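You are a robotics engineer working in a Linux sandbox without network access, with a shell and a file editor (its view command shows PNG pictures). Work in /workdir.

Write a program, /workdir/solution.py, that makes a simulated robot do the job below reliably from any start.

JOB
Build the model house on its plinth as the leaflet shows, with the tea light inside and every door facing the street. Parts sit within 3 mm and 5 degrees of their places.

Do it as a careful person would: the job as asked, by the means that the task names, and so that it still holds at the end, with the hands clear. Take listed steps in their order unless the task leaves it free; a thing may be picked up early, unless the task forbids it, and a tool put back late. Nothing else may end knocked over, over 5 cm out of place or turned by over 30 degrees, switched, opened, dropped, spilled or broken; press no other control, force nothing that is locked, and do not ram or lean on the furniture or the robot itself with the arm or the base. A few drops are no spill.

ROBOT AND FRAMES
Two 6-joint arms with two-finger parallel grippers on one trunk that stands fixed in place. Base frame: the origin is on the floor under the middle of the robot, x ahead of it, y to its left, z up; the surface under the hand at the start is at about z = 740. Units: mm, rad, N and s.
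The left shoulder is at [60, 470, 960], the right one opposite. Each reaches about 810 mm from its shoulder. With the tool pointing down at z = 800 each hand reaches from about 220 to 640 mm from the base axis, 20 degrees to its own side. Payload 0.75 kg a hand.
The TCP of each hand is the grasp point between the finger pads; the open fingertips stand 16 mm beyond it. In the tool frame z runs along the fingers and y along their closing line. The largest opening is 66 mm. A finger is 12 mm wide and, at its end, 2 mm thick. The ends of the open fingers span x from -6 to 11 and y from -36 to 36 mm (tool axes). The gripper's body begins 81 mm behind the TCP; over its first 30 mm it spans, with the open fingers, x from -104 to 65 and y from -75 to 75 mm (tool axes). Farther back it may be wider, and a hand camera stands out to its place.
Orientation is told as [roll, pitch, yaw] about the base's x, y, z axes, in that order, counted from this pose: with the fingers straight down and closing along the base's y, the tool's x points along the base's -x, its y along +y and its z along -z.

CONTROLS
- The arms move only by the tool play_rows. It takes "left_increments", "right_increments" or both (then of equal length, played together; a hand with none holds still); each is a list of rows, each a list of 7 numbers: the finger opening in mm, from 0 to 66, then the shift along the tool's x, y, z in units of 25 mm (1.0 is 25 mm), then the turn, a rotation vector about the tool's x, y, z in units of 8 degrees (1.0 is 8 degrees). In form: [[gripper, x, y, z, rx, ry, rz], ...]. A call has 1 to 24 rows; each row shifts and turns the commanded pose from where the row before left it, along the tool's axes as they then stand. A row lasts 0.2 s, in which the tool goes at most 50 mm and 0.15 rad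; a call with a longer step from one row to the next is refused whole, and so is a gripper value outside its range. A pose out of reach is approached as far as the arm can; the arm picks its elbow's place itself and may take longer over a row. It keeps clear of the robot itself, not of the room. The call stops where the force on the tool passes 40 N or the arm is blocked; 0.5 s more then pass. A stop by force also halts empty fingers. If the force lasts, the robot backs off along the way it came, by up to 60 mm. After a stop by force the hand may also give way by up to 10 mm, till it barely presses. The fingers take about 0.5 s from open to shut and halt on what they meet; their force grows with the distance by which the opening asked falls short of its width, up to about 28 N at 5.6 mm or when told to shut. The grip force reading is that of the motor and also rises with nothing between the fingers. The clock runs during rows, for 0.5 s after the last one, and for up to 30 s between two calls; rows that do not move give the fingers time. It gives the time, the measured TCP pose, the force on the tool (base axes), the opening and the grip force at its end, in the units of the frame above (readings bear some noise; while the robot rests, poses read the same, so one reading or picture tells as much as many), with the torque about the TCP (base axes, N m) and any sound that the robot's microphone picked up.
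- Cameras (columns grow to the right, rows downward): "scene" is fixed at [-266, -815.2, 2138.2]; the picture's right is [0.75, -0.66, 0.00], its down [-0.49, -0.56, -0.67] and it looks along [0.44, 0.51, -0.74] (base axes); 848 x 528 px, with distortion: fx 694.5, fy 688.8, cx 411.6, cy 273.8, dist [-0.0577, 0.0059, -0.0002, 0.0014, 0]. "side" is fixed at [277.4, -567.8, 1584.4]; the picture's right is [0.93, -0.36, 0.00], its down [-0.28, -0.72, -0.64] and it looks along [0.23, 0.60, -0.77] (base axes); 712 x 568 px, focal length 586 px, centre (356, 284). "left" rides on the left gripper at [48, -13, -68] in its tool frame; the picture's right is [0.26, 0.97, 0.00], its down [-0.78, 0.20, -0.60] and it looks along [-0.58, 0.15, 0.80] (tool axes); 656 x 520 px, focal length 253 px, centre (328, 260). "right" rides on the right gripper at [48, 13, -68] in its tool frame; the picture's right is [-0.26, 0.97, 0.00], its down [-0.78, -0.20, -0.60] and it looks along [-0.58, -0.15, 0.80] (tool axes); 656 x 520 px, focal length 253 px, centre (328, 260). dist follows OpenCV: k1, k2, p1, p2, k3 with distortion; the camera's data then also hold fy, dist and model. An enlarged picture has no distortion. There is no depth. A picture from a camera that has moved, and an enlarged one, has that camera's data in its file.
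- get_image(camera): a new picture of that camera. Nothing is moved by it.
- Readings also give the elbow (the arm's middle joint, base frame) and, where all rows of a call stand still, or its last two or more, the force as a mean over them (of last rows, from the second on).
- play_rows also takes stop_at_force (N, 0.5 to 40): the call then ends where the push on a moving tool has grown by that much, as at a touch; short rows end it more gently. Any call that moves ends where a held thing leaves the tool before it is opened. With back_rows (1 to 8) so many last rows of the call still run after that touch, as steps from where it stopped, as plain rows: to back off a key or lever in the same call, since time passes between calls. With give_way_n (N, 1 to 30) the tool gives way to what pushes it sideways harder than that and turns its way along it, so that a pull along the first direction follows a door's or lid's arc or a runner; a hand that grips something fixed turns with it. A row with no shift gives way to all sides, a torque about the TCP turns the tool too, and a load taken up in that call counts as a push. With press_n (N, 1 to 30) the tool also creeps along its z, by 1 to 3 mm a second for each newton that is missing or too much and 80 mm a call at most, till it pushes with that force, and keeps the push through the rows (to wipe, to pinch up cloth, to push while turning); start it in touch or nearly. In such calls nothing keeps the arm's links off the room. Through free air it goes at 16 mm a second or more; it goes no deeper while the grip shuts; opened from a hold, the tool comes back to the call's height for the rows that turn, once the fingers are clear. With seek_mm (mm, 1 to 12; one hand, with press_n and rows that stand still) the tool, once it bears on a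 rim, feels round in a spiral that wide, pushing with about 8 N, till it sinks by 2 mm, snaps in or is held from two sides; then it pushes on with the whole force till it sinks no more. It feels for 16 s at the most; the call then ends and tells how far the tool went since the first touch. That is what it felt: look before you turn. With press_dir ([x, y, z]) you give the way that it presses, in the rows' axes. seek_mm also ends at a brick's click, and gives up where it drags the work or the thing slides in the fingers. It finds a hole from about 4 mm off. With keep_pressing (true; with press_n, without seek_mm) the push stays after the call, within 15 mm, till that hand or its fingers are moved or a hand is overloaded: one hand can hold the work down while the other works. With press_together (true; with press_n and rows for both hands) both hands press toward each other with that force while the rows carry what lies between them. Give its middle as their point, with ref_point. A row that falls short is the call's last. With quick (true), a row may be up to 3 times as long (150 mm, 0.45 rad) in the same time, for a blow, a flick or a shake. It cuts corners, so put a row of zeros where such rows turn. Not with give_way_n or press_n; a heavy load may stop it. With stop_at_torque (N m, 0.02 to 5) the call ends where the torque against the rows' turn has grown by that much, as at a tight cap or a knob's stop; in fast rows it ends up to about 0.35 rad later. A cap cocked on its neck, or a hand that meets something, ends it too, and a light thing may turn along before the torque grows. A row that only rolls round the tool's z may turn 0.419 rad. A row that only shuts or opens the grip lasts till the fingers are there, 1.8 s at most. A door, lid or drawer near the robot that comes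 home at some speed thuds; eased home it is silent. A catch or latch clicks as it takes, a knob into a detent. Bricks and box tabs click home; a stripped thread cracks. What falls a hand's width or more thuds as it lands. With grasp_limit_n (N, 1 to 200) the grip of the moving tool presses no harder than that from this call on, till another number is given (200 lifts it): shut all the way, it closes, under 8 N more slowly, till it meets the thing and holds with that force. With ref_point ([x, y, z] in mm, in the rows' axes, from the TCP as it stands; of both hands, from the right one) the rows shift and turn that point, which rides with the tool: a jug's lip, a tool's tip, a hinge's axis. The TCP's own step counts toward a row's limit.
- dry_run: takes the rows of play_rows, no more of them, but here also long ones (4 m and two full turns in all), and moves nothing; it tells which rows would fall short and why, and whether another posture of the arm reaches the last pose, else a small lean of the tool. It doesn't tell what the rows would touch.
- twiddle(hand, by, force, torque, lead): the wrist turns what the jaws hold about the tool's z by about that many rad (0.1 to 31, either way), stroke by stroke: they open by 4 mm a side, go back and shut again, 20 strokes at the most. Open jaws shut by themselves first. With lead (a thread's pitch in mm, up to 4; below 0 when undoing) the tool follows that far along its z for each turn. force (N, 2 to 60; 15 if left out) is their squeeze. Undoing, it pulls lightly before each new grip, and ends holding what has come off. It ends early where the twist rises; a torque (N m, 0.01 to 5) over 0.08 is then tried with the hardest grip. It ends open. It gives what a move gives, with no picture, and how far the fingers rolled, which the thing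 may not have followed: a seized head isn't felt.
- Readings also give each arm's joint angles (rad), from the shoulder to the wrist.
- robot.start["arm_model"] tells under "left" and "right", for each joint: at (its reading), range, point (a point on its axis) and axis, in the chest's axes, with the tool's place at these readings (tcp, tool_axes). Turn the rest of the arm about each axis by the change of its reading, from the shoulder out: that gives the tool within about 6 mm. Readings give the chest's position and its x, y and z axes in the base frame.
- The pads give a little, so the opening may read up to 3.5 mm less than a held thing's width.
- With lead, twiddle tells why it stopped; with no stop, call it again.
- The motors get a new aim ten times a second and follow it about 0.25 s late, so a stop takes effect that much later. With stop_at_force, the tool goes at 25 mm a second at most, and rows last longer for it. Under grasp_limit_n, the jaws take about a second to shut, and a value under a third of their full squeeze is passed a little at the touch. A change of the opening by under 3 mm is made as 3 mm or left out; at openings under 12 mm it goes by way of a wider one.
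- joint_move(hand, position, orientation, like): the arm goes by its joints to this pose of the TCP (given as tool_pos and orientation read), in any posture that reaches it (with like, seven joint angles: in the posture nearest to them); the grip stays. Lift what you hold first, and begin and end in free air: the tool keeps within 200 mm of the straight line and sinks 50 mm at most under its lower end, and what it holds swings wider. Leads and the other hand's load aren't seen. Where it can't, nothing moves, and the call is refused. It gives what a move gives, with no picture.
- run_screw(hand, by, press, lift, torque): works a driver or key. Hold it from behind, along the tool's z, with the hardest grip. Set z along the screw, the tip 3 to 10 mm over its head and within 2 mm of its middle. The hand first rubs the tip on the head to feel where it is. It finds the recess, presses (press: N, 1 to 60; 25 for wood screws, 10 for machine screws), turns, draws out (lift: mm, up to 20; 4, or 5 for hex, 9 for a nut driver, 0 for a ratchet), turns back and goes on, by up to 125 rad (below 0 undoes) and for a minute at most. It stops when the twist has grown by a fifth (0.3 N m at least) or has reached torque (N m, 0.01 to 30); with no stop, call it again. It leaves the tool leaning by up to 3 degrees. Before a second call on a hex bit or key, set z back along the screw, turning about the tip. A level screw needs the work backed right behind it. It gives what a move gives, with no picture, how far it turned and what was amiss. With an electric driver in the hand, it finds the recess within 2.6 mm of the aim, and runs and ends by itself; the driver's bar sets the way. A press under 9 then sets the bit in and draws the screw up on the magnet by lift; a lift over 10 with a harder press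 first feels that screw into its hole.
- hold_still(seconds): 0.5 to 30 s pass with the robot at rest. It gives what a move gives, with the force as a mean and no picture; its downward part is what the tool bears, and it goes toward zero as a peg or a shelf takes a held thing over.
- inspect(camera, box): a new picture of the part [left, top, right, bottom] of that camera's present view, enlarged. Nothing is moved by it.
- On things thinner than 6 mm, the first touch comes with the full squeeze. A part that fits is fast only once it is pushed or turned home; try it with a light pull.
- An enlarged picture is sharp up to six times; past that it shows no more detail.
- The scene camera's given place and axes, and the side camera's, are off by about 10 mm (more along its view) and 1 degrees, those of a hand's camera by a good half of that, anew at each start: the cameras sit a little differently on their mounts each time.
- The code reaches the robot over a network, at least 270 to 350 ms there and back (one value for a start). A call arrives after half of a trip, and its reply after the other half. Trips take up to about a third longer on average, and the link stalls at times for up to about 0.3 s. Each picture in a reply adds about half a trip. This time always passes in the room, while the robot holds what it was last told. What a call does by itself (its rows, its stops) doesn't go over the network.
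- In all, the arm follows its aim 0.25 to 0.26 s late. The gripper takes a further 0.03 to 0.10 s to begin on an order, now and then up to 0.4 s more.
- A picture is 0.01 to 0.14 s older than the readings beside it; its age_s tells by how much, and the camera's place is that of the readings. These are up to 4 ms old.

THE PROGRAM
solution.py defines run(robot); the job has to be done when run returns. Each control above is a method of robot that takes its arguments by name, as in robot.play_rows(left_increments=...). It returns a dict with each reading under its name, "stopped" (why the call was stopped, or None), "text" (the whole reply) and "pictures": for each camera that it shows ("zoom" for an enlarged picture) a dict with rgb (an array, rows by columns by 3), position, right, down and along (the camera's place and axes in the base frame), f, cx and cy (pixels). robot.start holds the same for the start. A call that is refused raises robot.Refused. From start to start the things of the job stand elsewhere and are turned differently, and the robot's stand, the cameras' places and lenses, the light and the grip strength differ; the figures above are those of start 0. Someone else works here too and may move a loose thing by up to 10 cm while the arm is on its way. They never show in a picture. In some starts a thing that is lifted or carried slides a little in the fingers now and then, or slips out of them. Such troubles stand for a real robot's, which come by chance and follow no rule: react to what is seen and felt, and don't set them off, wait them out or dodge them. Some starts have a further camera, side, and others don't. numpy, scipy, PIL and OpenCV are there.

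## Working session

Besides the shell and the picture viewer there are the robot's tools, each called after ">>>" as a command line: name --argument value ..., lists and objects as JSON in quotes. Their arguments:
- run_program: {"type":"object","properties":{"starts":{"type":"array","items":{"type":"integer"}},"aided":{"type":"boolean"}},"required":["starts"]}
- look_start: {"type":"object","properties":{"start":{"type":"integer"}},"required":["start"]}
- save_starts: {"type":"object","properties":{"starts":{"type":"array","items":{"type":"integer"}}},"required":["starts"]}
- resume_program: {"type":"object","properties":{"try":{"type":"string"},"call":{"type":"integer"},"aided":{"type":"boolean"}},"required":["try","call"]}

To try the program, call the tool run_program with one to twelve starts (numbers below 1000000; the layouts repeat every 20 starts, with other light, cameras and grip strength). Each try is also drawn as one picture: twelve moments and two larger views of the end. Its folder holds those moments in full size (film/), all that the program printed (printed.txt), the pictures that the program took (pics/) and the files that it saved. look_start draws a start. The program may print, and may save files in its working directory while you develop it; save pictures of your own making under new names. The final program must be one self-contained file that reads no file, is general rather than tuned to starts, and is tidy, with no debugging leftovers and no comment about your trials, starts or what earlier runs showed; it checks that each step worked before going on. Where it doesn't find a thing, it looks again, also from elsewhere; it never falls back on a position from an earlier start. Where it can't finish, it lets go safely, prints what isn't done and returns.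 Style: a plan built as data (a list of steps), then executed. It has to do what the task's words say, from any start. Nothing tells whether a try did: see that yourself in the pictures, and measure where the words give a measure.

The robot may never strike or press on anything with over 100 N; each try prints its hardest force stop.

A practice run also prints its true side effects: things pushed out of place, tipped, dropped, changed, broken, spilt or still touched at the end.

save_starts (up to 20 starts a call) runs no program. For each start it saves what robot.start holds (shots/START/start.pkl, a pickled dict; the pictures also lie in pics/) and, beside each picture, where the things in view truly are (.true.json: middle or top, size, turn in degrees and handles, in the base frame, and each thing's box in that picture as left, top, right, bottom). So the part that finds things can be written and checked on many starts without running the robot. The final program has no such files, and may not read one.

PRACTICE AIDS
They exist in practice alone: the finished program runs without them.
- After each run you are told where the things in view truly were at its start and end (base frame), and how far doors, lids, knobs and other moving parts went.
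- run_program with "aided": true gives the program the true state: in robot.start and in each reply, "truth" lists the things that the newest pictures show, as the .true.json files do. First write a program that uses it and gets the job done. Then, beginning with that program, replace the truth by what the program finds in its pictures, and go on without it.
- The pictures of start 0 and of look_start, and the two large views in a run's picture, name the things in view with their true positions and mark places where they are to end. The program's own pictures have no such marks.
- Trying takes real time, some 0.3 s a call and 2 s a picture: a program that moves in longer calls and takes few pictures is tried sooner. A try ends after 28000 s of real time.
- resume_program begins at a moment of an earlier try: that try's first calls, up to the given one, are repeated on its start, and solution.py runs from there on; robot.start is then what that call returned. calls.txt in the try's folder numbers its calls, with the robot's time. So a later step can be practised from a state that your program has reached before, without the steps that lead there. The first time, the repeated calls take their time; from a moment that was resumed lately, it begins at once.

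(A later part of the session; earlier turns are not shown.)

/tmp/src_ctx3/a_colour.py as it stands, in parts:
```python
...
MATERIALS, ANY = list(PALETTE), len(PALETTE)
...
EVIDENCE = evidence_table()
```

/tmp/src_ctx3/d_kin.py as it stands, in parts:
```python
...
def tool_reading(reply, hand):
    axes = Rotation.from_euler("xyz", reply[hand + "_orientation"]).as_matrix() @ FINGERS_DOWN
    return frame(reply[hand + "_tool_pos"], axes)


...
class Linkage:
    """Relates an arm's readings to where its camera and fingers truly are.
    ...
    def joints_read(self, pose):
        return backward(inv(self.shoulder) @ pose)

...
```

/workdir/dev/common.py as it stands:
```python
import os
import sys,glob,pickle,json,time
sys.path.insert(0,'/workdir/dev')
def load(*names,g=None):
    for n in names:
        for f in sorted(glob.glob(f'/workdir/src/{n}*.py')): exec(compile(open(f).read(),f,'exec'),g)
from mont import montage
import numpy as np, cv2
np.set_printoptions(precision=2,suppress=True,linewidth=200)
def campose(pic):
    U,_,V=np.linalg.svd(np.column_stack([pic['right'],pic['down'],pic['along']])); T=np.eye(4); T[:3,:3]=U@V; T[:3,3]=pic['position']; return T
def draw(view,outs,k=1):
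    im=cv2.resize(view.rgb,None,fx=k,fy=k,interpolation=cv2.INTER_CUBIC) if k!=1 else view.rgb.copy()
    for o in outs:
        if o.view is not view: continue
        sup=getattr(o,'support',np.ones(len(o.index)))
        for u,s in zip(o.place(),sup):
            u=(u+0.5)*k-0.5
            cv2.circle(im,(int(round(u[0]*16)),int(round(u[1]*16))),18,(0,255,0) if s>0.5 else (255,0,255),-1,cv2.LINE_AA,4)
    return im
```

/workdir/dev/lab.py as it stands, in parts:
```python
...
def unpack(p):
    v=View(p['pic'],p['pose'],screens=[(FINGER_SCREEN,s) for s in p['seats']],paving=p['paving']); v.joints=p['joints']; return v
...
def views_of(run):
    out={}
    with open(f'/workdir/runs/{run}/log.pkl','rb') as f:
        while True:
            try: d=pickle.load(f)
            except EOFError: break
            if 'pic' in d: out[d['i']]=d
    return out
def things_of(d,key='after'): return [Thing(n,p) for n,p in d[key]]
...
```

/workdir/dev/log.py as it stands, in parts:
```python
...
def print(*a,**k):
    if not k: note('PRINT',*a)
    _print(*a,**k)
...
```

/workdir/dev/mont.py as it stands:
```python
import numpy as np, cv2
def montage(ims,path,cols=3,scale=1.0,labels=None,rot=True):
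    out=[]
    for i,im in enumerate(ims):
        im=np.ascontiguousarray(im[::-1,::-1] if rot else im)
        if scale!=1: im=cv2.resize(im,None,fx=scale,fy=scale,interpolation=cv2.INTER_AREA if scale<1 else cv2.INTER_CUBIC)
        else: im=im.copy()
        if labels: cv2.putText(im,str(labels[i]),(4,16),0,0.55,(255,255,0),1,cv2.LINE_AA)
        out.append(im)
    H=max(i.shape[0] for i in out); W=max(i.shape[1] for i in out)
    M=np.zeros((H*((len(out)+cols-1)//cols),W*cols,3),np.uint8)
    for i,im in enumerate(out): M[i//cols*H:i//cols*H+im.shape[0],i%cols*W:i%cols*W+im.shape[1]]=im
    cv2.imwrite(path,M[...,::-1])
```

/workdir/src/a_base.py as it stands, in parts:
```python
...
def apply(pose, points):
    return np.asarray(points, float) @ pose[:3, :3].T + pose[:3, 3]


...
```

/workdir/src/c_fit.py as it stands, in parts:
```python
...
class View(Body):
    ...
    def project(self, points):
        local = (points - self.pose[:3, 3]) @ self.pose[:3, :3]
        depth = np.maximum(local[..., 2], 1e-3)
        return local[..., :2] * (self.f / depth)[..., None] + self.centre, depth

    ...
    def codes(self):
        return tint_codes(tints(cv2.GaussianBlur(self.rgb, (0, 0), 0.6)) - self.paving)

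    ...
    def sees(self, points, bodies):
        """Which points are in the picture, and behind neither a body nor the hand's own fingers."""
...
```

```bash
cd /workdir && python3 - <<'E'
import sys; sys.path.insert(0,'dev')
from lab import *
st=pickle.load(open('shots/10/start.pkl','rb'))
L=Linkage(st,'right')
for pos,o in (([362.3,-21,841.1],[0.487,-1.41,-0.675]),([358.0,-24.6,842.7],[0.595,-1.402,-0.782])):
    print(L.joints_read(tool_reading({'right_tool_pos':pos,'right_orientation':o},'right')).round(3))
print(st['arm_model']['right'].keys(), st['arm_model']['right']['range'])
E
cut -c1-170 runs/012_start3/notes.txt | grep -v "   slide" | grep -v "support" | sed -n 126,250p | grep -v "fingers [1-9]"
```

```text
[ 1.35  0.97  1.37 -1.49  1.45  2.41]
[ 1.36  0.96  1.4  -1.49  1.45  2.45]
dict_keys(['at', 'range', 'point', 'axis', 'slides', 'tcp', 'tool_axes']) [[-3.05433, 3.05433], [-1.81514, 1.22173], [0.0, 0.0], [0.03491, 3.10669], [-3.05433, 3.05433], [-1.8326, 2.19911], [-3.05433, 3.05433]]
[429 1137s] PLAN upper floor : floor [ 566.8 -172.6  758.6] y19 t0 right w54 at [-6.  0. 10.] 10^ 10^ skew 0 cost 26 [ 364.  -137.4  740. ]
[433 1144s]  view112 floor 0.78/0.78 moved [ 0.  -0.8 -0.2] [-0.  -0.7 -0.1]
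[439 1157s]   fingers 0 -> 53.0
[441 1159s]  view113 floor 0.68/0.77 moved [0.7 0.2 0.9] [0.1 0.  0. ]
[444 1166s]  view114 floor 0.69/0.78 moved [ 0.7 -0.6 -0.6] [-0.2 -0.3 -0.1]
[447 1171s]   pressed [0.  0.8 1. ]
[450 1176s] PLAN upper floor : floor [ 357.6 -127.   751.5] y-60 t0 right w54 at [-30.   0.  10.] 50v 50v skew 0 cost 18 FINAL
[455 1185s]  view117 floor 0.89/0.80 moved [ 0.1 -1.1 -0.2] [-0.  -0.1  0.1]
[459 1194s]   fingers 0 -> 53.0
[461 1197s]  view118 floor 0.88/0.84 moved [-0.4  0.4  0. ] [ 0.5  0.2 -0.2]
[464 1203s]  view119 floor 0.64/0.82 moved [-0.6 -0.6 -1. ] [-0.6 -0.  -0.5]
[468 1211s]   pressed [0.6 1.5 6.8]
[472 1216s]  view120 floor 0.46/0.83 moved [-0.2  0.4 -0.6] [ 0.3 -0.2  0. ]
[478 1227s]   pressed [ 0.2 -0.2  1. ]
[486 1249s]  view122 floor 0.82/0.80 moved [-1.5  1.7 -2.1] [ 0.2 -0.1  0.9]
[486 1249s]  IN PLACE upper floor [ 0.3  0.8 -1.1] [-0.  -0.1  1.4]
[492 1274s]  view124 pink storey 0.95/0.85 moved [ 0.3 -0.1 -0.2] [ 0.  -0.3  0. ]
[492 1274s] PLAN pink storey : pink storey [463.7 301.6 770.8] y-161 t0 left w50 at [-0.  0. 30.] 10v 10v skew 0 cost 23 [343.  -7. 740.]
[496 1284s]  view127 pink storey 0.98/0.84 moved [-0.3  0.5  0.5] [ 0.3  0.1 -0. ]
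[500 1293s]   fingers 0 -> 48.8
[502 1295s]  view128 pink storey 0.97/0.83 moved [1.2 0.1 0.3] [ 0.  -0.2 -0.1]
[505 1302s]  view129 pink storey 0.95/0.84 moved [-0.4 -0.4 -0.4] [ 0.1 -0.1  0.1]
[508 1308s]   pressed [-0.8  1.7  1.1]
[511 1314s] PLAN pink storey : pink storey [342.3  -6.2 764.1] y120 t0 right w50 at [-12.   0.  30.] 60v 60v skew 0 cost 15 FINAL
[516 1323s]  view132 pink storey 0.84/0.85 moved [-0.4  1.4 -1.1] [ 0.  -0.  -0.3]
[520 1332s]   fingers 0 -> 48.8
[522 1334s]  view133 pink storey 0.90/0.85 moved [ 0.6  0.3 -0. ] [-0.4 -0.1  0.2]
[526 1348s]  view134 pink storey 0.88/0.85 moved [ 0.2 -0.3 -3.1] [-0.9  1.5 -0.2]
[536 1366s]   pressed [0.6 0.5 1.5]
[545 1390s]  view136 pink storey 0.91/0.85 moved [-1.4  1.  -3.5] [0.  0.2 0.5]
[545 1390s]  IN PLACE pink storey [-0.3  1.  -1. ] [ 0.1 -0.   0.5]
[545 1390s] PLAN upper trough : trough [479.4 231.7 766.6] y65 t0 left w46 at [ 0.  0. 20.] 60v 60v skew 0 cost 20 FINAL
[550 1406s]  view139 trough 0.86/0.82 moved [-0.8 -4.  -1.8] [-1.6  0.4 -0.3]
[554 1415s]   fingers 0 -> 45.2
[556 1417s]  view140 trough 0.81/0.81 moved [ 0.7 -0.2 -1. ] [-1.1  0.3 -1.7]
[559 1425s]  view141 trough 0.65/0.79 moved [-0.6 -0.5  0.4] [ 0.1 -4.1 -2.1]
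[564 1436s]   pressed [-0.2  0.5 15.2]
[568 1440s]  view142 trough 0.70/0.79 moved [ 0.3  0.8 -0.4] [0.  4.9 1.4]
[576 1455s]   pressed [-0.4 -1.9  2.3]
[587 1481s]  view144 trough 0.60/0.80 moved [-0.4  1.8 -1.8] [-0.1  0.6  1.3]
[587 1481s]  NOT IN PLACE upper trough [-0.1  1.1  2.8] [-0.2  0.3  1.2]
[593 1504s]  IN PLACE shop [ 0.2 -0.1  0. ] [-0.9 -0.1  0.4]
[593 1504s]  NOT IN PLACE lower floor [ 1.7 -0.4 -2.6] [-0.3  1.7  0.6]
[593 1504s]  CHECKED house, open: ['lower floor'] view146
[599 1526s]  view148 floor 0.91/0.78 moved [ 1.3 -0.  -1. ] [-0.2 -0.5  1.3]
[599 1526s]  IN PLACE lower floor [ 1.3 -0.  -1. ] [-0.2 -0.5  1.3]
[605 1550s]  view150 teal storey 0.91/0.73 moved [-0.1 -1.  -0.1] [ 1.5  0.6 -0.9]
[605 1550s]   TURNED [-0.4  2.6 44. ] [ -9.9 176.8  -1.5] 1.0024898621363172
[605 1550s] PLAN teal storey : pink storey [570.2 -22.  891. ] y0 t0 right w50 at [ 0.  0. 30.] 50^ 50^ skew 0 cost 13 [ 328. -327.  740.]
[611 1602s]  view152 pink storey 0.88/0.85 moved [ 0.7  0.8 -0.6] [-0.1 -0.1  1.2]
[611 1602s] PLAN teal storey : pink storey [570.9 -21.2 890.4] y1 t0 right w50 at [ 0.  0. 30.] 50^ 50^ skew 0 cost 13 [ 328. -327.  740.]
[616 1643s]  view155 pink storey 0.80/0.84 moved [0.  0.2 0. ] [ 0.1 -0.2 -0.1]
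[620 1652s]   fingers 0 -> 48.8
[622 1654s]  view156 pink storey 0.95/0.85 moved [0.3 0.2 0.4] [-0.1 -0.2 -0.2]
[625 1664s]  view157 pink storey 0.93/0.85 moved [-0.3 -3.  -5.6] [-1.1  0.2  1.1]
[629 1670s]   pressed [ 0.8  0.3 -0.1]
[632 1676s] PLAN teal storey : floor [558.2 -22.  868.2] y0 t0 right w54 at [-18.   0.  10.] 40^ 40^ skew 0 cost 17 [345.9 114.8 740. ]
[638 1725s]  view159 floor 0.71/0.82 moved [ 1.   1.3 -0.9] [ 0.1 -0.   1.2]
[638 1725s] PLAN teal storey : floor [559.2 -21.1 867.3] y1 t0 right w54 at [-18.   0.  10.] 40^ 40^ skew 0 cost 17 [345.9 114.8 740. ]
[642 1749s]  view162 floor 0.62/0.79 moved [ 0.3 -0.6  0.6] [-0.2 -0.1 -0.1]
[647 1760s]   fingers 0 -> 53.0
[649 1762s]  view163 floor NOT SEEN
[649 1762s] PRINT Mishap: the floor is not made out in the hand.
[659 1783s]   pressed [1.6 4.3 7.1]
[662 1789s] PLAN teal storey : teal storey [570.7 -21.4 838. ] y-92 t177 right w50 at [12.  0. 14.] 62^ 30v skew 0 cost 45 [330.4  88.2 780.1]
[666 1799s]  view166 teal storey 1.00/0.83 moved [-0.  -0.6  1.3] [ 2.5  1.5 -1.3]
[670 1808s]   fingers 0 -> 48.8
[672 1811s]  view167 teal storey 0.60/0.78 moved [-1.3 -0.2  1.6] [ 0.2 -1.1 -0.6]
[676 1825s]  view168 teal storey NOT SEEN
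[676 1825s] PRINT Mishap: the teal storey is not made out in the hand.
[684 1840s]   pressed [-0.1  1.1  3.4]
[693 1869s]  view170 teal storey 0.58/0.78 moved [ 1.1 -0.2 -4.2] [-0.  -0.   0.5]
[693 1869s]   TURNED [33.6 31.5 -0.1] [ 123.2 -131.2    0.2] 1.6338705163580547
[693 1869s] PLAN teal storey : teal storey [350.  103.8 779.7] y-139 t90 right w50 at [-12.   0.  30.] 30v 60^ skew 0 cost 14 FINAL
[698 1881s]  view173 teal storey 0.95/0.84 moved [ 0.  -0.1  0.3] [-0.1  0.1 -0.1]
[702 1890s]   fingers 0 -> 48.8
[704 1892s]  view174 teal storey 0.97/0.85 moved [0.7 0.9 1.1] [0.3 0.1 0.2]
[708 1906s]  view175 teal storey 0.98/0.84 moved [-0.3 -0.4 -1. ] [ 0.1 -0.1 -0. ]
[713 1914s]   pressed [ 0.8 -0.2 -0.1]
[722 1947s]  view177 teal storey 0.91/0.84 moved [-0.3 -0.3 -0.6] [-0.2  0.4  0. ]
[722 1947s]  IN PLACE teal storey [ 0.7  0.5 -0.6] [ 0.1 -0.   0.2]
[728 1978s]  view179 trough 0.57/0.81 moved [-0.1  0.2  2.2] [ 0.2 -0.   0.2]
[728 1978s]  IN PLACE lower trough [-0.1  0.2  2.2] [ 0.2 -0.   0.2]
[733 1997s]  view181 floor 0.28/0.74 moved [ 0.9  0.3 -8.9] [-0.7  1.   0.8]
[733 1997s] PLAN upper floor : trough [518.2 -20.9 886. ] y1 t0 right w46 at [-3.  0. 12.] 40^ 40^ skew 0 cost 11 [ 328. -227.  740.]
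[738 2013s]  view184 trough NOT SEEN
[738 2013s] PLAN upper floor : trough [518.2 -20.9 886. ] y1 t0 right w46 at [-0.  0. 12.] 40v 40v skew 0 cost 11 [ 328. -227.  740.]
[744 2038s]  view186 trough NOT SEEN
[744 2038s]  LOSE trough [518.2 -20.9 886. ] y1 t0 view186
[751 2055s]   MISSING ['trough']
[751 2055s] PLAN upper floor : floor [ 361.8 -120.1  751.5] y-60 t1 right w54 at [-30.   0.  10.] 49v 50v skew 0 cost 18 FINAL
[755 2062s]  view192 floor NOT SEEN
[759 2076s]  view194 floor 0.30/0.74 moved [0.  0.  0.2] [0.4 0.1 0.1]
[759 2076s] PLAN upper floor : floor [ 361.8 -120.1  751.7] y-60 t1 right w54 at [-30.   0.  10.] 49v 50v skew 0 cost 21 FINAL
[763 2085s]  view197 floor NOT SEEN
[767 2099s]  view199 floor 0.28/0.74 moved [-0.   0.  -0.1] [0.1 0.2 0. ]
[767 2099s] PLAN upper floor : floor [ 361.8 -120.2  751.7] y-59 t1 right w54 at [-30.   0.  10.] 39^ 40^ skew 0 cost 23 FINAL
[772 2111s]  view202 floor 0.33/0.75 moved [-0.6  0.2  0.1] [-1.  -0.3 -0.2]
[776 2121s]   fingers 0 -> 53.0
[778 2123s]  view203 floor 0.23/0.78 moved [ 1.5 -0.3 -0.8] [-0.4 -0.8 -0.3]
[781 2130s]  view204 floor 0.19/0.78 moved [ 0.4 -0.6 -0.1] [ 0.   0.3 -0.1]
[787 2141s]   pressed [0.4 1.3 0.3]
[796 2168s]  view206 floor 0.19/0.77 moved [ 0.1 -1.2 -1.4] [-0.4  0.2  0.1]
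[796 2168s]  IN PLACE upper floor [ 0.9  1.5 -0.8] [ 0.1 -0.   0.5]
[796 2168s] PLAN pink storey : pink storey [ 329.1 -326.6  763. ] y-100 t0 right w50 at [-12.   0.  30.] 60v 60v skew 0 cost 14 FINAL
[801 2181s]  view209 pink storey 0.76/0.85 moved [-0.1 -0.1 -0.1] [ 0.1  0.2 -0. ]
[805 2190s]   fingers 0 -> 48.8
[807 2192s]  view210 pink storey 0.89/0.85 moved [ 0.1  2.2 -1.2] [3.3 0.1 0.3]
[810 2201s]  view211 pink storey 0.52/0.82 moved [-1.   2.  -1.3] [0.4 0.1 0.4]
[818 2214s]   pressed [0.2 0.3 7.6]
[822 2219s]  view212 pink storey 0.59/0.82 moved [-0.7  0.2 -1.1] [ 0.1  0.2 -0. ]
[827 2229s]   pressed [ 1.6 -0.2  9.4]
[831 2234s]  view213 pink storey 0.65/0.82 moved [-0.9  0.4 -1.2] [-0.   0.   0.1]
[839 2248s]   pressed [0.6 0.1 7.9]
[843 2253s]  view214 pink storey 0.58/0.82 moved [-0.7  0.4 -1.3] [0.  0.1 0.1]
```

```bash
cd /workdir && grep cpu runs/012*/notes.txt runs/009*/notes.txt; ls -la --time-style=full-iso runs/012_start*/{solution.py,notes.txt,calls.txt,film.png}; for s in 0 10 3; do ls runs/012_start$s/pics | wc -l; ls -lt --time-style=full-iso runs/012_start$s/pics | sed -n '2p;$p'; done; du -sh runs; df -h /workdir | tail -1; nproc
```

```text
runs/012_start0/notes.txt:[1562 4063s] cpu 1324.8105251460001
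runs/012_start10/notes.txt:[1255 2962s] cpu 448.669340277
runs/012_start3/notes.txt:[1349 4147s] cpu 1372.9540749770001
runs/009_start0/notes.txt:[296 975s] cpu 391.094935119
runs/009_start10/notes.txt:[581 1271s] cpu 171.934004706
-rw-r--r-- 1 agent agent   35454 1970-01-01 00:00:00.000000000 +0000 runs/012_start0/calls.txt
-rw-r--r-- 1 agent agent 1628517 1970-01-01 00:00:00.000000000 +0000 runs/012_start0/film.png
-rw-r--r-- 1 agent agent  139172 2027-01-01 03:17:39.295120632 +0000 runs/012_start0/notes.txt
-rw-r--r-- 1 agent agent  100810 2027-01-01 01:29:49.111138701 +0000 runs/012_start0/solution.py
-rw-r--r-- 1 agent agent   28234 1970-01-01 00:00:00.000000000 +0000 runs/012_start10/calls.txt
-rw-r--r-- 1 agent agent 1606381 1970-01-01 00:00:00.000000000 +0000 runs/012_start10/film.png
-rw-r--r-- 1 agent agent  116831 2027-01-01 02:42:03.791030560 +0000 runs/012_start10/notes.txt
-rw-r--r-- 1 agent agent  100810 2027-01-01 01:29:48.678091841 +0000 runs/012_start10/solution.py
-rw-r--r-- 1 agent agent   30230 1970-01-01 00:00:00.000000000 +0000 runs/012_start3/calls.txt
-rw-r--r-- 1 agent agent 1624927 1970-01-01 00:00:00.000000000 +0000 runs/012_start3/film.png
-rw-r--r-- 1 agent agent   59105 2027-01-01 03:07:20.267094522 +0000 runs/012_start3/notes.txt
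-rw-r--r-- 1 agent agent  100810 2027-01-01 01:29:48.867668987 +0000 runs/012_start3/solution.py
670
-rw-r--r-- 1 agent agent    195 1970-01-01 00:00:00.000000000 +0000 000_left.json
-rw-r--r-- 1 agent agent 393623 1970-01-01 00:00:00.000000000 +0000 991_zoom.png
542
-rw-r--r-- 1 agent agent    194 1970-01-01 00:00:00.000000000 +0000 000_left.json
-rw-r--r-- 1 agent agent 358370 1970-01-01 00:00:00.000000000 +0000 995_zoom.png
780
-rw-r--r-- 1 agent agent    196 1970-01-01 00:00:00.000000000 +0000 000_left.json
-rw-r--r-- 1 agent agent 535996 1970-01-01 00:00:00.000000000 +0000 999_zoom.png
2.6G	runs
/dev/vda        252G  4.2G   77G   6% /
2
```

```bash
cd /workdir && grep -n "PRINT\|STOP\|PLAN\|LOSE\|MISSING" runs/012_start0/notes.txt | cut -c1-200 | awk -F'[][ ]' '$2>760' | head -40;  cut -c1-170 runs/012_start3/notes.txt | grep "PLAN\|LOSE\|MISS\|NOT\|found\|TURNED" | awk -F'[][ ]' '$2>843' | head -50
```

```text
553:[798 1882s] PRINT Mishap: the lower trough does not go in.
557:[805 1895s] STOP None clock: 1895.2 left_tool_pos: [314.8, 346.5, 1022.7] left_orientation: [0.073, -0.021, -0.597] left_contact_force: [-0.3, 0.2, 0.4] left_moment: [-0.01, -0.03, 0.02] left_open
558:[805 1895s] PRINT Mishap: the right arm falls short.
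559:[806 1896s] STOP None clock: 1896.2 left_tool_pos: [314.8, 346.5, 1022.7] left_orientation: [0.073, -0.021, -0.597] left_contact_force: [-0.4, 0.0, 0.5] left_moment: [0.04, 0.02, -0.01] left_openi
560:[806 1896s] PRINT Mishap: the right arm falls short.
561:[807 1897s] STOP None clock: 1897.3 left_tool_pos: [314.8, 346.5, 1022.7] left_orientation: [0.073, -0.021, -0.597] left_contact_force: [-0.2, -0.1, 0.1] left_moment: [0.02, 0.01, 0.02] left_openi
562:[807 1897s] PRINT Mishap: the right arm falls short.
568:[819 1946s] PLAN lower trough : trough [352.6  -9.3 758.8] y2 t1 right w46 at [-0.  0. 20.] 39v 40v skew 0 cost 16 FINAL
594:[856 2036s] PLAN lower trough : trough [518.7 -21.1 835.1] y-1 t0 right w46 at [ 0.  0. 20.] 50^ 50^ skew 0 cost 15 FINAL
663:[937 2166s] PRINT Mishap: the lower trough does not go in.
672:[949 2186s] STOP None clock: 2186.3 left_tool_pos: [314.8, 346.5, 1022.7] left_orientation: [0.073, -0.021, -0.597] left_contact_force: [-0.7, -0.9, 0.1] left_moment: [0.0, 0.0, 0.03] left_opening
673:[949 2186s] PRINT Mishap: the right arm falls short.
674:[950 2187s] STOP None clock: 2187.4 left_tool_pos: [314.8, 346.5, 1022.7] left_orientation: [0.073, -0.021, -0.597] left_contact_force: [0.8, 0.3, -0.4] left_moment: [-0.04, 0.0, 0.02] left_openin
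675:[950 2187s] PRINT Mishap: the right arm falls short.
676:[951 2188s] STOP None clock: 2188.4 left_tool_pos: [314.8, 346.5, 1022.7] left_orientation: [0.073, -0.021, -0.597] left_contact_force: [0.2, 0.6, 0.8] left_moment: [0.01, 0.0, -0.03] left_opening
677:[951 2188s] PRINT Mishap: the right arm falls short.
683:[963 2238s] PLAN lower trough : trough [343.6  -5.4 758.7] y1 t0 right w46 at [-0.  0. 20.] 40v 40v skew 0 cost 16 FINAL
712:[1003 2332s] PLAN lower trough : trough [518.6 -21.3 835.2] y-2 t0 right w46 at [ 0.  0. 20.] 50^ 50^ skew 0 cost 15 FINAL
769:[1072 2446s] PRINT Mishap: the lower trough does not go in.
770:[1076 2454s] STOP None clock: 2454.1 left_tool_pos: [314.8, 346.5, 1022.7] left_orientation: [0.073, -0.021, -0.597] left_contact_force: [0.8, -0.2, -0.7] left_moment: [0.01, -0.04, -0.01] left_op
772:[1077 2455s] STOP None clock: 2455.3 left_tool_pos: [314.8, 346.5, 1022.7] left_orientation: [0.073, -0.021, -0.597] left_contact_force: [-0.1, 0.2, 0.2] left_moment: [-0.01, -0.04, 0.0] left_open
776:[1080 2460s] STOP None clock: 2459.5 left_tool_pos: [314.8, 346.5, 1022.7] left_orientation: [0.073, -0.021, -0.597] left_contact_force: [0.8, 0.4, 0.0] left_moment: [0.0, 0.01, -0.02] left_openin
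777:[1080 2460s] PRINT Mishap: the right arm falls short.
778:[1081 2461s] STOP None clock: 2460.8 left_tool_pos: [314.8, 346.5, 1022.7] left_orientation: [0.073, -0.021, -0.597] left_contact_force: [0.5, -0.1, 1.1] left_moment: [-0.01, 0.01, -0.01] left_ope
779:[1081 2461s] PRINT Mishap: the right arm falls short.
780:[1082 2462s] STOP None clock: 2461.8 left_tool_pos: [314.8, 346.5, 1022.7] left_orientation: [0.073, -0.021, -0.597] left_contact_force: [0.0, 0.2, 0.4] left_moment: [0.02, 0.01, -0.01] left_openi
781:[1082 2462s] PRINT Mishap: the right arm falls short.
787:[1094 2510s] PLAN lower trough : trough [346.5 -10.9 758.8] y11 t1 right w46 at [-0.  0. 20.] 39v 40v skew 0 cost 16 FINAL
826:[1146 2623s] PLAN lower trough : trough [518.1 -23.4 834.9] y-1 t0 right w46 at [-0.  0. 20.] 50v 50v skew 0 cost 15 FINAL
832:[1156 2654s] PRINT Mishap: the trough is not in the hand.
834:[1166 2678s]   MISSING ['trough']
839:[1171 2692s] PLAN lower trough : trough [529.  332.2 767. ] y-37 t0 left w46 at [ 0.  0. 12.] 0^ 0v skew 0 cost 23 [348. 103. 740.]
852:[1192 2733s] PLAN lower trough : trough [348.5 102.1 756.9] y-81 t0 right w46 at [ 0.  0. 20.] 50v 50v skew 0 cost 15 FINAL
869:[1215 2781s] PRINT Mishap: the right arm falls short.
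870:[1216 2783s] PRINT Mishap: the right arm falls short.
884:[1237 2834s] PLAN lower trough : trough [ 339.1 -113.2  753.8] y99 t89 right w46 at [ 0.  0. 20.] 29^ 60v skew 0 cost 15 FINAL
909:[1271 2902s] PLAN upper floor : floor [ 601.5 -171.6  758.4] y0 t0 right w54 at [-18.   0.  10.] 20^ 20^ skew 0 cost 30 [ 364.  -137.4  740. ]
921:[1290 2935s] PLAN upper floor : floor [ 357.  -127.7  751.3] y-60 t0 right w54 at [-30.   0.  10.] 50v 50v skew 0 cost 20 FINAL
941:[1325 3023s] PLAN pink storey : pink storey [655.  324.  771.1] y23 t0 left w50 at [ 0.  0. 30.] 20^ 20^ skew 0 cost 26 [348. 103. 740.]
954:[1345 3062s] PLAN pink storey : pink storey [347.4 102.7 763.8] y100 t0 right w50 at [-24.   0.  30.] 60v 60v skew 0 cost 17 FINAL
[879 2327s]   MISSING ['trough']
[887 2353s]   MISSING ['trough']
[895 2379s]   MISSING ['trough']
[903 2405s]   MISSING ['trough']
[911 2430s]   MISSING ['trough']
[911 2430s] PRINT Mishap: the trough is not found.
[920 2459s]   MISSING ['trough']
[928 2484s]   MISSING ['trough']
[936 2509s]   MISSING ['trough']
[944 2535s]   MISSING ['trough']
[952 2561s]   MISSING ['trough']
[952 2561s] PRINT Mishap: the trough is not found.
[961 2589s]   MISSING ['trough']
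[969 2614s]   MISSING ['trough']
[977 2640s]   MISSING ['trough']
[985 2666s]   MISSING ['trough']
[993 2692s]   MISSING ['trough']
[993 2692s] PRINT Mishap: the trough is not found.
[1002 2720s]   MISSING ['trough']
[1010 2745s]   MISSING ['trough']
[1018 2771s]   MISSING ['trough']
[1026 2796s]   MISSING ['trough']
[1034 2822s]   MISSING ['trough']
[1034 2822s] PRINT Mishap: the trough is not found.
[1043 2850s]   MISSING ['trough']
[1051 2876s]   MISSING ['trough']
[1059 2901s]   MISSING ['trough']
[1067 2927s]   MISSING ['trough']
[1075 2953s]   MISSING ['trough']
[1075 2953s] PRINT Mishap: the trough is not found.
[1084 2981s]   MISSING ['trough']
[1092 3006s]   MISSING ['trough']
[1100 3032s]   MISSING ['trough']
[1108 3058s]   MISSING ['trough']
[1116 3083s]   MISSING ['trough']
[1116 3083s] PRINT Mishap: the trough is not found.
[1125 3112s]   MISSING ['trough']
[1133 3137s]   MISSING ['trough']
[1141 3162s]   MISSING ['trough']
[1149 3188s]   MISSING ['trough']
[1157 3214s]   MISSING ['trough']
[1157 3214s] PRINT Mishap: the trough is not found.
[1166 3242s]   MISSING ['trough']
[1174 3267s]   MISSING ['trough']
[1182 3292s]   found trough [ 476.5 -197.4  755.8] y-167 t119 0.22/0.72
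[1187 3311s] PLAN upper trough : hut [ 458.2 -195.1  768.3] y-175 t1 right w38 at [ 0. 10. 21.] 9^ 10^ skew -8 cost 19 [ 328. -327.  740.]
[1193 3365s] PLAN upper trough : hut [ 458.2 -194.5  768.3] y-176 t1 right w38 at [ 0. 10. 21.] 10^ 10^ skew -8 cost 19 [ 328. -327.  740.]
[1215 3433s] PLAN upper trough : trough [ 460.1 -195.4  777.5] y172 t122 right w46 at [ 0.  0. 12.] 13^ 20v skew 0 cost 27 [ 365.6 -140.1  750.6]
[1218 3440s]  LOSE trough [ 460.1 -195.4  777.5] y172 t122 view342
[1225 3461s]   MISSING ['trough']
```

View /workdir/runs/012_start0/film.png

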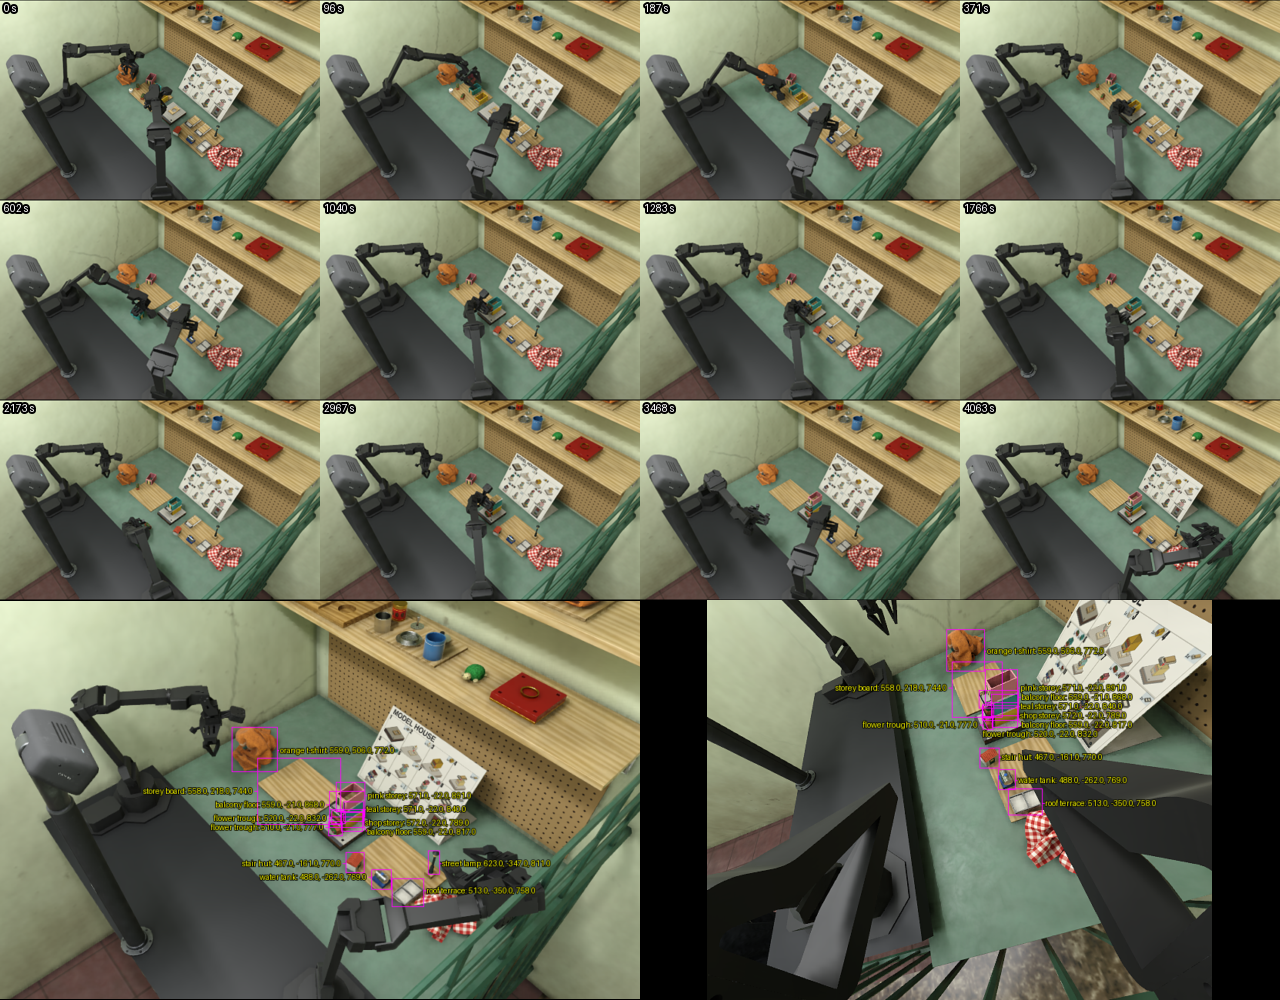

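```bash
cd /workdir && cut -c1-170 runs/012_start0/notes.txt | awk -F'[][ ]' '$2>1360' | grep -v "slide\|STOP" | head -30; grep STOP runs/012_start0/notes.txt | awk -F'[][ ]' '$2>1360' | head -3 | sed 's/left_tool_pos.*right_tool_pos//' | cut -c1-330;  grep STOP runs/012_start0/notes.txt | head -3 | sed 's/left_tool_pos.*right_tool_pos//' | cut -c1-330; sed -n 826,834p runs/012_start0/notes.txt | cut -c1-200
```

```text
[1368 3107s]   pressed [1.3 1.2 1.4]
[1373 3115s]   fingers 66.0 -> 66.0
[1379 3133s]  view282 pink storey 0.91/0.85 moved [-0.  -1.  -6.5] [-0.6  0.3  0.5]
[1379 3133s]  IN PLACE pink storey [ 1.4  0.7 -0.6] [ 0.1 -0.   0.4]
[1386 3149s]   MISSING ['trough']
[1394 3174s]   MISSING ['trough']
[1402 3198s]   MISSING ['trough']
[1408 3215s] PRINT Mishap: stopped in row 8 (left hand): the arm was blocked (upper arm on something outside); the commanded pose is now the measured one.
[1409 3217s] PRINT Mishap: stopped in row 5 (left hand): the arm was blocked (upper arm on something outside); the commanded pose is now the measured one.
[1411 3222s] PRINT Mishap: the left arm falls short.
[1418 3232s]   MISSING ['trough']
[1427 3259s]   MISSING ['trough']
[1435 3283s]   MISSING ['trough']
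[1441 3300s] PRINT Mishap: stopped in row 8 (left hand): the arm was blocked (upper arm on something outside); the commanded pose is now the measured one.
[1442 3302s] PRINT Mishap: stopped in row 5 (left hand): the arm was blocked (upper arm on something outside); the commanded pose is now the measured one.
[1444 3307s] PRINT Mishap: the left arm falls short.
[1451 3317s]   MISSING ['trough']
[1460 3344s]   MISSING ['trough']
[1468 3368s]   MISSING ['trough']
[1474 3385s] PRINT Mishap: stopped in row 8 (left hand): the arm was blocked (upper arm on something outside); the commanded pose is now the measured one.
[1475 3387s] PRINT Mishap: stopped in row 5 (left hand): the arm was blocked (upper arm on something outside); the commanded pose is now the measured one.
[1476 3389s] PRINT Mishap: stopped in row 6 (left hand): the arm was blocked (upper arm on something outside); the commanded pose is now the measured one.
[1478 3394s] PRINT Mishap: the left arm falls short.
[1485 3404s]   MISSING ['trough']
[1494 3432s]   MISSING ['trough']
[1502 3456s]   MISSING ['trough']
[1508 3473s] PRINT Mishap: stopped in row 8 (left hand): the arm was blocked (upper arm on something outside); the commanded pose is now the measured one.
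[1509 3475s] PRINT Mishap: stopped in row 6 (left hand): the arm was blocked (upper arm on something outside); the commanded pose is now the measured one.
[1511 3480s] PRINT Mishap: the left arm falls short.
[1518 3490s]   found trough [ 474.9 -172.4  755.4] y104 t82 0.04/0.81
[1408 3215s] STOP stopped in row 8 (left hand): the arm was blocked (upper arm on something outside); the commanded pose is now the measured one clock: 3215.1 : [337.4, -318.5, 1017.7] right_orientation: [-0.005, 0.035, 0.614] right_contact_force: [-0.4, -0.3, 0.6] right_moment: [0.03, 0.12, 0.04] right_opening: 66.0 right_gripp
[1409 3217s] STOP stopped in row 5 (left hand): the arm was blocked (upper arm on something outside); the commanded pose is now the measured one clock: 3216.9 : [337.4, -318.7, 1017.7] right_orientation: [-0.005, 0.035, 0.614] right_contact_force: [-0.4, -0.2, 1.7] right_moment: [-0.02, 0.15, 0.02] right_opening: 66.0 right_grip
[1441 3300s] STOP stopped in row 8 (left hand): the arm was blocked (upper arm on something outside); the commanded pose is now the measured one clock: 3300.1 : [334.6, -319.8, 1017.8] right_orientation: [0.005, 0.039, 0.628] right_contact_force: [0.8, -0.2, 0.7] right_moment: [0.02, 0.13, 0.05] right_opening: 66.0 right_gripper
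[525 1324s] STOP None clock: 1324.1 : [345.5, -24.2, 772.6] right_orientation: [0.007, 0.901, 3.103] right_contact_force: [6.3, 11.6, -11.7] right_moment: [0.15, -0.56, -0.17] right_opening: 53.2 right_gripper_force
[526 1325s] STOP None clock: 1325.2 : [345.6, -24.4, 772.8] right_orientation: [0.007, 0.901, 3.103] right_contact_force: [6.3, 11.4, -11.2] right_moment: [0.1, -0.59, -0.15] right_opening: 53.2 right_gripper_forc
[527 1326s] STOP None clock: 1326.2 : [345.6, -24.5, 772.9] right_orientation: [0.007, 0.901, 3.103] right_contact_force: [5.3, 9.8, -10.9] right_moment: [0.12, -0.55, -0.15] right_opening: 53.2 right_gripper_forc
[1146 2623s] PLAN lower trough : trough [518.1 -23.4 834.9] y-1 t0 right w46 at [-0.  0. 20.] 50v 50v skew 0 cost 15 FINAL
[1151 2643s]  view230 trough 0.59/0.78 moved [-1.1  1.1 -0.8] [0.2 1.1 0.3]
[1153 2648s]    slide [ 12.8  -1.  -12.9] miss [1.  0.3 1.3] [ 0.3 -0.  -0.1] F [-9.5, -12.1, 2.1] lag [ 22.  -11.2  10.2  15.3   3.4 -16.4]
[1154 2650s]    slide [-1.  -0.3 -4.3] miss [1.  1.1 2.3] [ 0.5 -0.   0.3] F [1.7, 2.0, 3.9] lag [ 11.6 -15.2  -0.7  17.7  -4.4 -18.8]
[1155 2652s]    slide [-1.  -1.1 -2.3] miss [-0.5  0.2 -1. ] [0.1 0.2 0.1] F [-4.8, -8.2, 2.3] lag [ 12.4 -13.4   8.1  19.8  -3.3 -19.8]
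[1156 2654s]   fingers 0 -> 52.8
[1156 2654s] PRINT Mishap: the trough is not in the hand.
[1157 2655s]   fingers 58.8 -> 58.8
[1166 2678s]   MISSING ['trough']
```

```bash
cd /workdir && grep "STOP" runs/012_start0/notes.txt | grep "left hand" | head -2 | grep -o "left_tool_pos.*left_elbow: [^]]*" ; grep "STOP" runs/012_start0/notes.txt | grep "right hand" | head -3 | grep -o "right_tool_pos.*"; cut -c1-170 runs/012_start0/notes.txt | awk -F'[][ ]' '$2>1517' | grep -v "STOP" | head -12; python3 - <<'E'
import sys; sys.path.insert(0,'dev')
from lab import *
st=pickle.load(open('shots/0/start.pkl','rb'))
L=Linkage(st,'right')
for pos,o in (([345.5,-24.2,772.6],[0.007,0.901,3.103]),):
    print(L.joints_read(tool_reading({'right_tool_pos':pos,'right_orientation':o},'right')).round(3))
V=views_of('012_start0')
for i in list(V)[-8:]: print(i,V[i]['n'],V[i]['hand'],V[i]['joints'].round(2),V[i]['pose'][:3,3].round())
E
ls runs/012_start0/film
```

```text
left_tool_pos: [212.1, 217.0, 1013.4] left_orientation: [-0.327, 0.865, 2.262] left_contact_force: [-0.5, 1.5, -3.5] left_moment: [-0.01, -0.05, -0.06] left_opening: 66.0 left_gripper_force: 0.1 left_joint angles: [1.511, -0.508, 0.0, 2.473, -1.026, 0.93, -1.81] left_elbow: [54.0, 563.9, 1250.9
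left_tool_pos: [207.5, 222.3, 1030.1] left_orientation: [-0.356, 0.84, 2.29] left_contact_force: [3.2, -13.3, -2.4] left_moment: [0.13, 0.04, 0.0] left_opening: 66.0 left_gripper_force: 0.1 left_joint angles: [1.553, -0.515, 0.0, 2.409, -0.967, 1.058, -1.859] left_elbow: [57.9, 565.8, 1250.0
right_tool_pos: [366.8, -507.5, 1136.6] right_orientation: [0.222, 0.984, -1.459] right_contact_force: [0.6, 0.0, 0.9] right_moment: [0.03, 0.07, 0.05] right_opening: 66.0 right_gripper_force
right_tool_pos: [362.8, -504.7, 1139.8] right_orientation: [0.197, 1.002, -1.454] right_contact_force: [0.9, -0.7, 1.6] right_moment: [-0.1, 0.02, -0.13] right_opening: 66.0 right_gripper_for
right_tool_pos: [358.2, -501.6, 1144.0] right_orientation: [0.164, 1.03, -1.454] right_contact_force: [0.2, 1.3, 0.0] right_moment: [-0.15, 0.03, -0.1] right_opening: 66.0 right_gripper_forc
[1518 3490s]   found trough [ 474.9 -172.4  755.4] y104 t82 0.04/0.81
[1525 3520s]  view331 trough 0.64/0.59 moved [-6.  20.2 31.2] [-44.2  -7.7   9.1]
[1525 3520s] PRINT Mishap: no way is found to get at the part.
[1526 3553s] PRINT Mishap: no way is found to get at the part.
[1527 3585s] PRINT Mishap: no way is found to get at the part.
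[1528 3617s] PRINT Mishap: no way is found to get at the part.
[1529 3649s] PRINT Mishap: no way is found to get at the part.
[1530 3681s] PRINT Mishap: no way is found to get at the part.
[1531 3713s] PRINT Mishap: no way is found to get at the part.
[1532 3745s] PRINT Mishap: no way is found to get at the part.
[1533 3777s] PRINT Mishap: stopped in row 6 (right hand): the arm was blocked (forearm on something outside); the commanded pose is now the measured one.
[1534 3778s] PRINT Mishap: stopped in row 4 (right hand): the arm was blocked (forearm on something outside); the commanded pose is now the measured one.
[ 1.29  0.85  1.53 -1.2   0.96 -0.96]
324 1502 right [ 0.47 -0.7   2.45  0.4   0.82  2.27] [ 261. -320. 1110.]
325 1505 left [-1.59  0.68  1.02  0.86  1.91  1.32] [ 181.    0. 1083.]
326 1507 left [-1.32  0.01  1.71  0.62  1.34  1.76] [ 277.  129. 1136.]
327 1514 left [-1.35  0.62  1.11  0.99  1.3   1.81] [ 321.  -43. 1085.]
328 1516 left [-1.2   0.61  0.95  0.75  1.33  1.89] [ 387.  -14. 1113.]
329 1518 left [-1.04  0.09  1.97  1.04  0.41  2.17] [ 364.   86. 1076.]
330 1522 right [ 0.95  0.37  2.25 -1.88  0.62 -0.91] [ 365. -202.  913.]
331 1525 right [0.07 0.49 2.12 1.44 0.98 0.48] [ 427. -327.  908.]
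00_0s.png
01_96s.png
02_187s.png
03_371s.png
04_602s.png
05_1040s.png
06_1283s.png
07_1766s.png
08_2173s.png
09_2967s.png
10_3468s.png
11_4063s.png
```

```bash
cd /workdir && cp -r src /tmp/src_ctx4 && cat dev/d3.py dev/common.py && cat > dev/n1.py <<'E'
from lab import *
# deserted statistics on unzoomed notice_changes views
for run in sys.argv[1:]:
    V=views_of(run)
    for i,d in V.items():
        e=V.get(i+1); 
        if d['pic']['f']>280 or d['held'] or i<17: continue
        if not ((e and e['n']==d['n']+1 and e['hand']!=d['hand']) or (V[i-1]['n']==d['n']-1 and V[i-1]['hand']!=d['hand'])): continue
        v=unpack(d); T=things_of(d,'before'); out=[]
        for part in T:
            if not part.kind.pinches: continue
            shape,bare=part.shape,[MATERIALS.index(n) for n in ('table','wood')]
            spots,mat=apply(part.pose,shape.spots[:600]),shape.spot_materials[:600]
            shown=v.sees(spots,T)&~np.isin(mat,[*bare,MATERIALS.index('steel')])
            c,r=np.rint(v.project(spots[shown])[0]).astype(int).T
            if len(c)<10: continue
            isbare=(EVIDENCE[bare].max(0)[v.codes]>0.5).astype(np.uint8); own=EVIDENCE[mat[shown],v.codes[r,c]]<0
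            f=[(cv2.erode(isbare,np.ones((k,k),np.uint8))[r,c].astype(bool)&own).mean() for k in (1,3,5)]
            if f[0]>0.22: out.append(f"{part.name}:{len(c)} {f[0]:.2f}/{f[1]:.2f}/{f[2]:.2f}")
        if out: print(run[-2:],i,d['hand'],out)
E
python3 dev/n1.py 012_start0 012_start10 012_start3 | head -70
```

```text
from lab import *
for d in sys.argv[1:]:
    s=int(d.split('start')[1]); pl,A,F=pickle.load(open(f'runs/{d}/log.pkl','rb')); T=truth(s); W=PL@inv(pl); t0=time.time()
    site=Site({}); site.plinth=Thing('plinth',pl); site.fixtures=[site.plinth,Thing('surround',pl)]
    areas=[Area([unpack(p) for p in V],lo,hi) for V,lo,hi in A]
    m=site.census(KIT,areas)+site.census(['board']*2,areas); out=[]
    for t in site.things[2:]:
        P=W@t.pose; mid=apply(P,t.shape.middle); tr=min([x for x in T if x.name==t.name],key=lambda x:np.linalg.norm(x.middle-mid))
        dd=displacement(t.kind,P,tr.pose); tilt=np.degrees(np.arccos(P[2,2]))
        bad=np.linalg.norm(mid-tr.centre)>4 or abs(tilt-tr.tilt)>5 or (tr.tilt<3 and dd>6)
        out.append(f'{t.name[:5]} {t.colour:.2f}/{t.edges:.2f}'+(f' BAD({mid-tr.centre} d{dd:.0f} tilt {tilt:.0f}/{tr.tilt})' if bad else ''))
    print(s,f'{time.time()-t0:.0f}s missing',m,', '.join(out))
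    montage([overlay(v,site.things) for a in areas for v in a.views],f'/tmp/c{s}.png',3,1,rot=False)
import os
import sys,glob,pickle,json,time
sys.path.insert(0,'/workdir/dev')
def load(*names,g=None):
    for n in names:
        for f in sorted(glob.glob(f'/workdir/src/{n}*.py')): exec(compile(open(f).read(),f,'exec'),g)
from mont import montage
import numpy as np, cv2
np.set_printoptions(precision=2,suppress=True,linewidth=200)
def campose(pic):
    U,_,V=np.linalg.svd(np.column_stack([pic['right'],pic['down'],pic['along']])); T=np.eye(4); T[:3,:3]=U@V; T[:3,3]=pic['position']; return T
def draw(view,outs,k=1):
    im=cv2.resize(view.rgb,None,fx=k,fy=k,interpolation=cv2.INTER_CUBIC) if k!=1 else view.rgb.copy()
    for o in outs:
        if o.view is not view: continue
        sup=getattr(o,'support',np.ones(len(o.index)))
        for u,s in zip(o.place(),sup):
            u=(u+0.5)*k-0.5
            cv2.circle(im,(int(round(u[0]*16)),int(round(u[1]*16))),18,(0,255,0) if s>0.5 else (255,0,255),-1,cv2.LINE_AA,4)
    return im
t0 19 right ['lamp:209 0.37/0.20/0.00']
t0 24 right ['lamp:245 0.28/0.07/0.01']
t0 33 right ['lamp:229 0.29/0.08/0.00']
t0 50 left ['tea light:16 0.44/0.19/0.00']
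t0 58 right ['lamp:100 0.26/0.07/0.02']
t0 74 right ['lamp:79 0.33/0.08/0.00', 'floor:39 0.26/0.00/0.00']
t0 75 left ['trough:193 0.22/0.13/0.09', 'floor:15 0.60/0.00/0.00']
t0 84 left ['floor:22 0.55/0.00/0.00']
t0 93 left ['floor:20 0.55/0.00/0.00']
t0 104 left ['trough:257 0.23/0.03/0.00', 'floor:20 0.45/0.00/0.00']
t0 113 left ['trough:257 0.22/0.03/0.00', 'floor:20 0.25/0.00/0.00']
t0 127 left ['floor:20 0.55/0.00/0.00']
t0 136 left ['floor:20 0.30/0.00/0.00']
t0 145 left ['floor:20 0.40/0.00/0.00']
t0 159 left ['floor:20 0.35/0.00/0.00']
t0 173 left ['trough:257 0.22/0.03/0.00', 'floor:20 0.65/0.00/0.00']
t0 182 left ['trough:257 0.22/0.02/0.00', 'floor:20 0.55/0.00/0.00']
t0 195 right ['shop storey:124 0.23/0.00/0.00']
t0 196 left ['floor:20 0.50/0.00/0.00']
t0 205 left ['floor:20 0.55/0.00/0.00']
t0 219 left ['floor:20 0.60/0.00/0.00']
t0 229 left ['floor:20 0.50/0.00/0.00']
t0 236 right ['lamp:57 0.33/0.05/0.00']
t0 242 left ['floor:25 0.24/0.00/0.00']
t0 251 left ['floor:22 0.32/0.00/0.00']
t0 258 left ['floor:22 0.50/0.00/0.00']
t0 262 right ['lamp:18 0.39/0.06/0.00']
t0 263 left ['floor:22 0.32/0.00/0.00']
t0 271 right ['lamp:179 0.22/0.07/0.00', 'floor:24 0.42/0.00/0.00']
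t0 277 left ['floor:27 0.33/0.00/0.00']
10 19 right ['lamp:176 0.45/0.31/0.22']
10 24 right ['lamp:151 0.40/0.26/0.11']
10 34 right ['lamp:142 0.43/0.30/0.14']
10 39 right ['lamp:200 0.42/0.28/0.21']
10 40 left ['teal storey:279 0.78/0.77/0.75']
10 47 right ['lamp:211 0.38/0.25/0.12']
10 52 right ['lamp:198 0.42/0.25/0.16']
10 57 right ['lamp:205 0.44/0.24/0.08']
10 62 right ['lamp:151 0.42/0.33/0.21']
10 67 right ['lamp:159 0.43/0.27/0.11']
10 72 right ['lamp:233 0.44/0.33/0.20']
10 77 right ['lamp:208 0.42/0.29/0.21']
10 82 right ['lamp:191 0.37/0.25/0.19']
10 107 right ['lamp:18 0.83/0.11/0.00']
10 125 right ['lamp:15 0.93/0.27/0.00']
10 240 right ['lamp:273 0.30/0.14/0.06']
10 263 right ['lamp:269 0.35/0.15/0.06']
t3 19 right ['lamp:252 0.28/0.12/0.00']
t3 28 right ['lamp:252 0.23/0.07/0.02']
t3 34 left ['teal storey:261 0.25/0.00/0.00']
t3 52 right ['lamp:260 0.26/0.10/0.01']
t3 69 left ['tea light:20 0.35/0.00/0.00']
t3 77 right ['lamp:257 0.26/0.06/0.00']
t3 93 right ['lamp:257 0.25/0.08/0.01', 'floor:15 0.47/0.00/0.00']
t3 99 left ['floor:20 0.25/0.00/0.00']
t3 111 left ['trough:258 0.22/0.00/0.00', 'floor:19 0.47/0.00/0.00']
t3 116 left ['floor:19 0.58/0.00/0.00']
t3 125 right ['lamp:257 0.28/0.11/0.00']
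t3 131 left ['floor:24 0.42/0.00/0.00']
t3 137 right ['lamp:257 0.30/0.13/0.00', 'floor:14 0.36/0.00/0.00']
t3 154 left ['floor:26 0.38/0.00/0.00']
t3 161 left ['floor:22 0.32/0.00/0.00']
t3 164 right ['trough:205 0.32/0.25/0.20']
t3 165 left ['floor:21 0.43/0.00/0.00']
t3 172 left ['trough:11 0.91/0.82/0.55']
t3 183 left ['floor:23 0.39/0.00/0.00']
t3 191 left ['floor:23 0.35/0.00/0.00']
t3 196 left ['floor:23 0.35/0.00/0.00']
t3 201 left ['floor:23 0.30/0.00/0.00']
t3 208 left ['floor:22 0.50/0.00/0.00']
```

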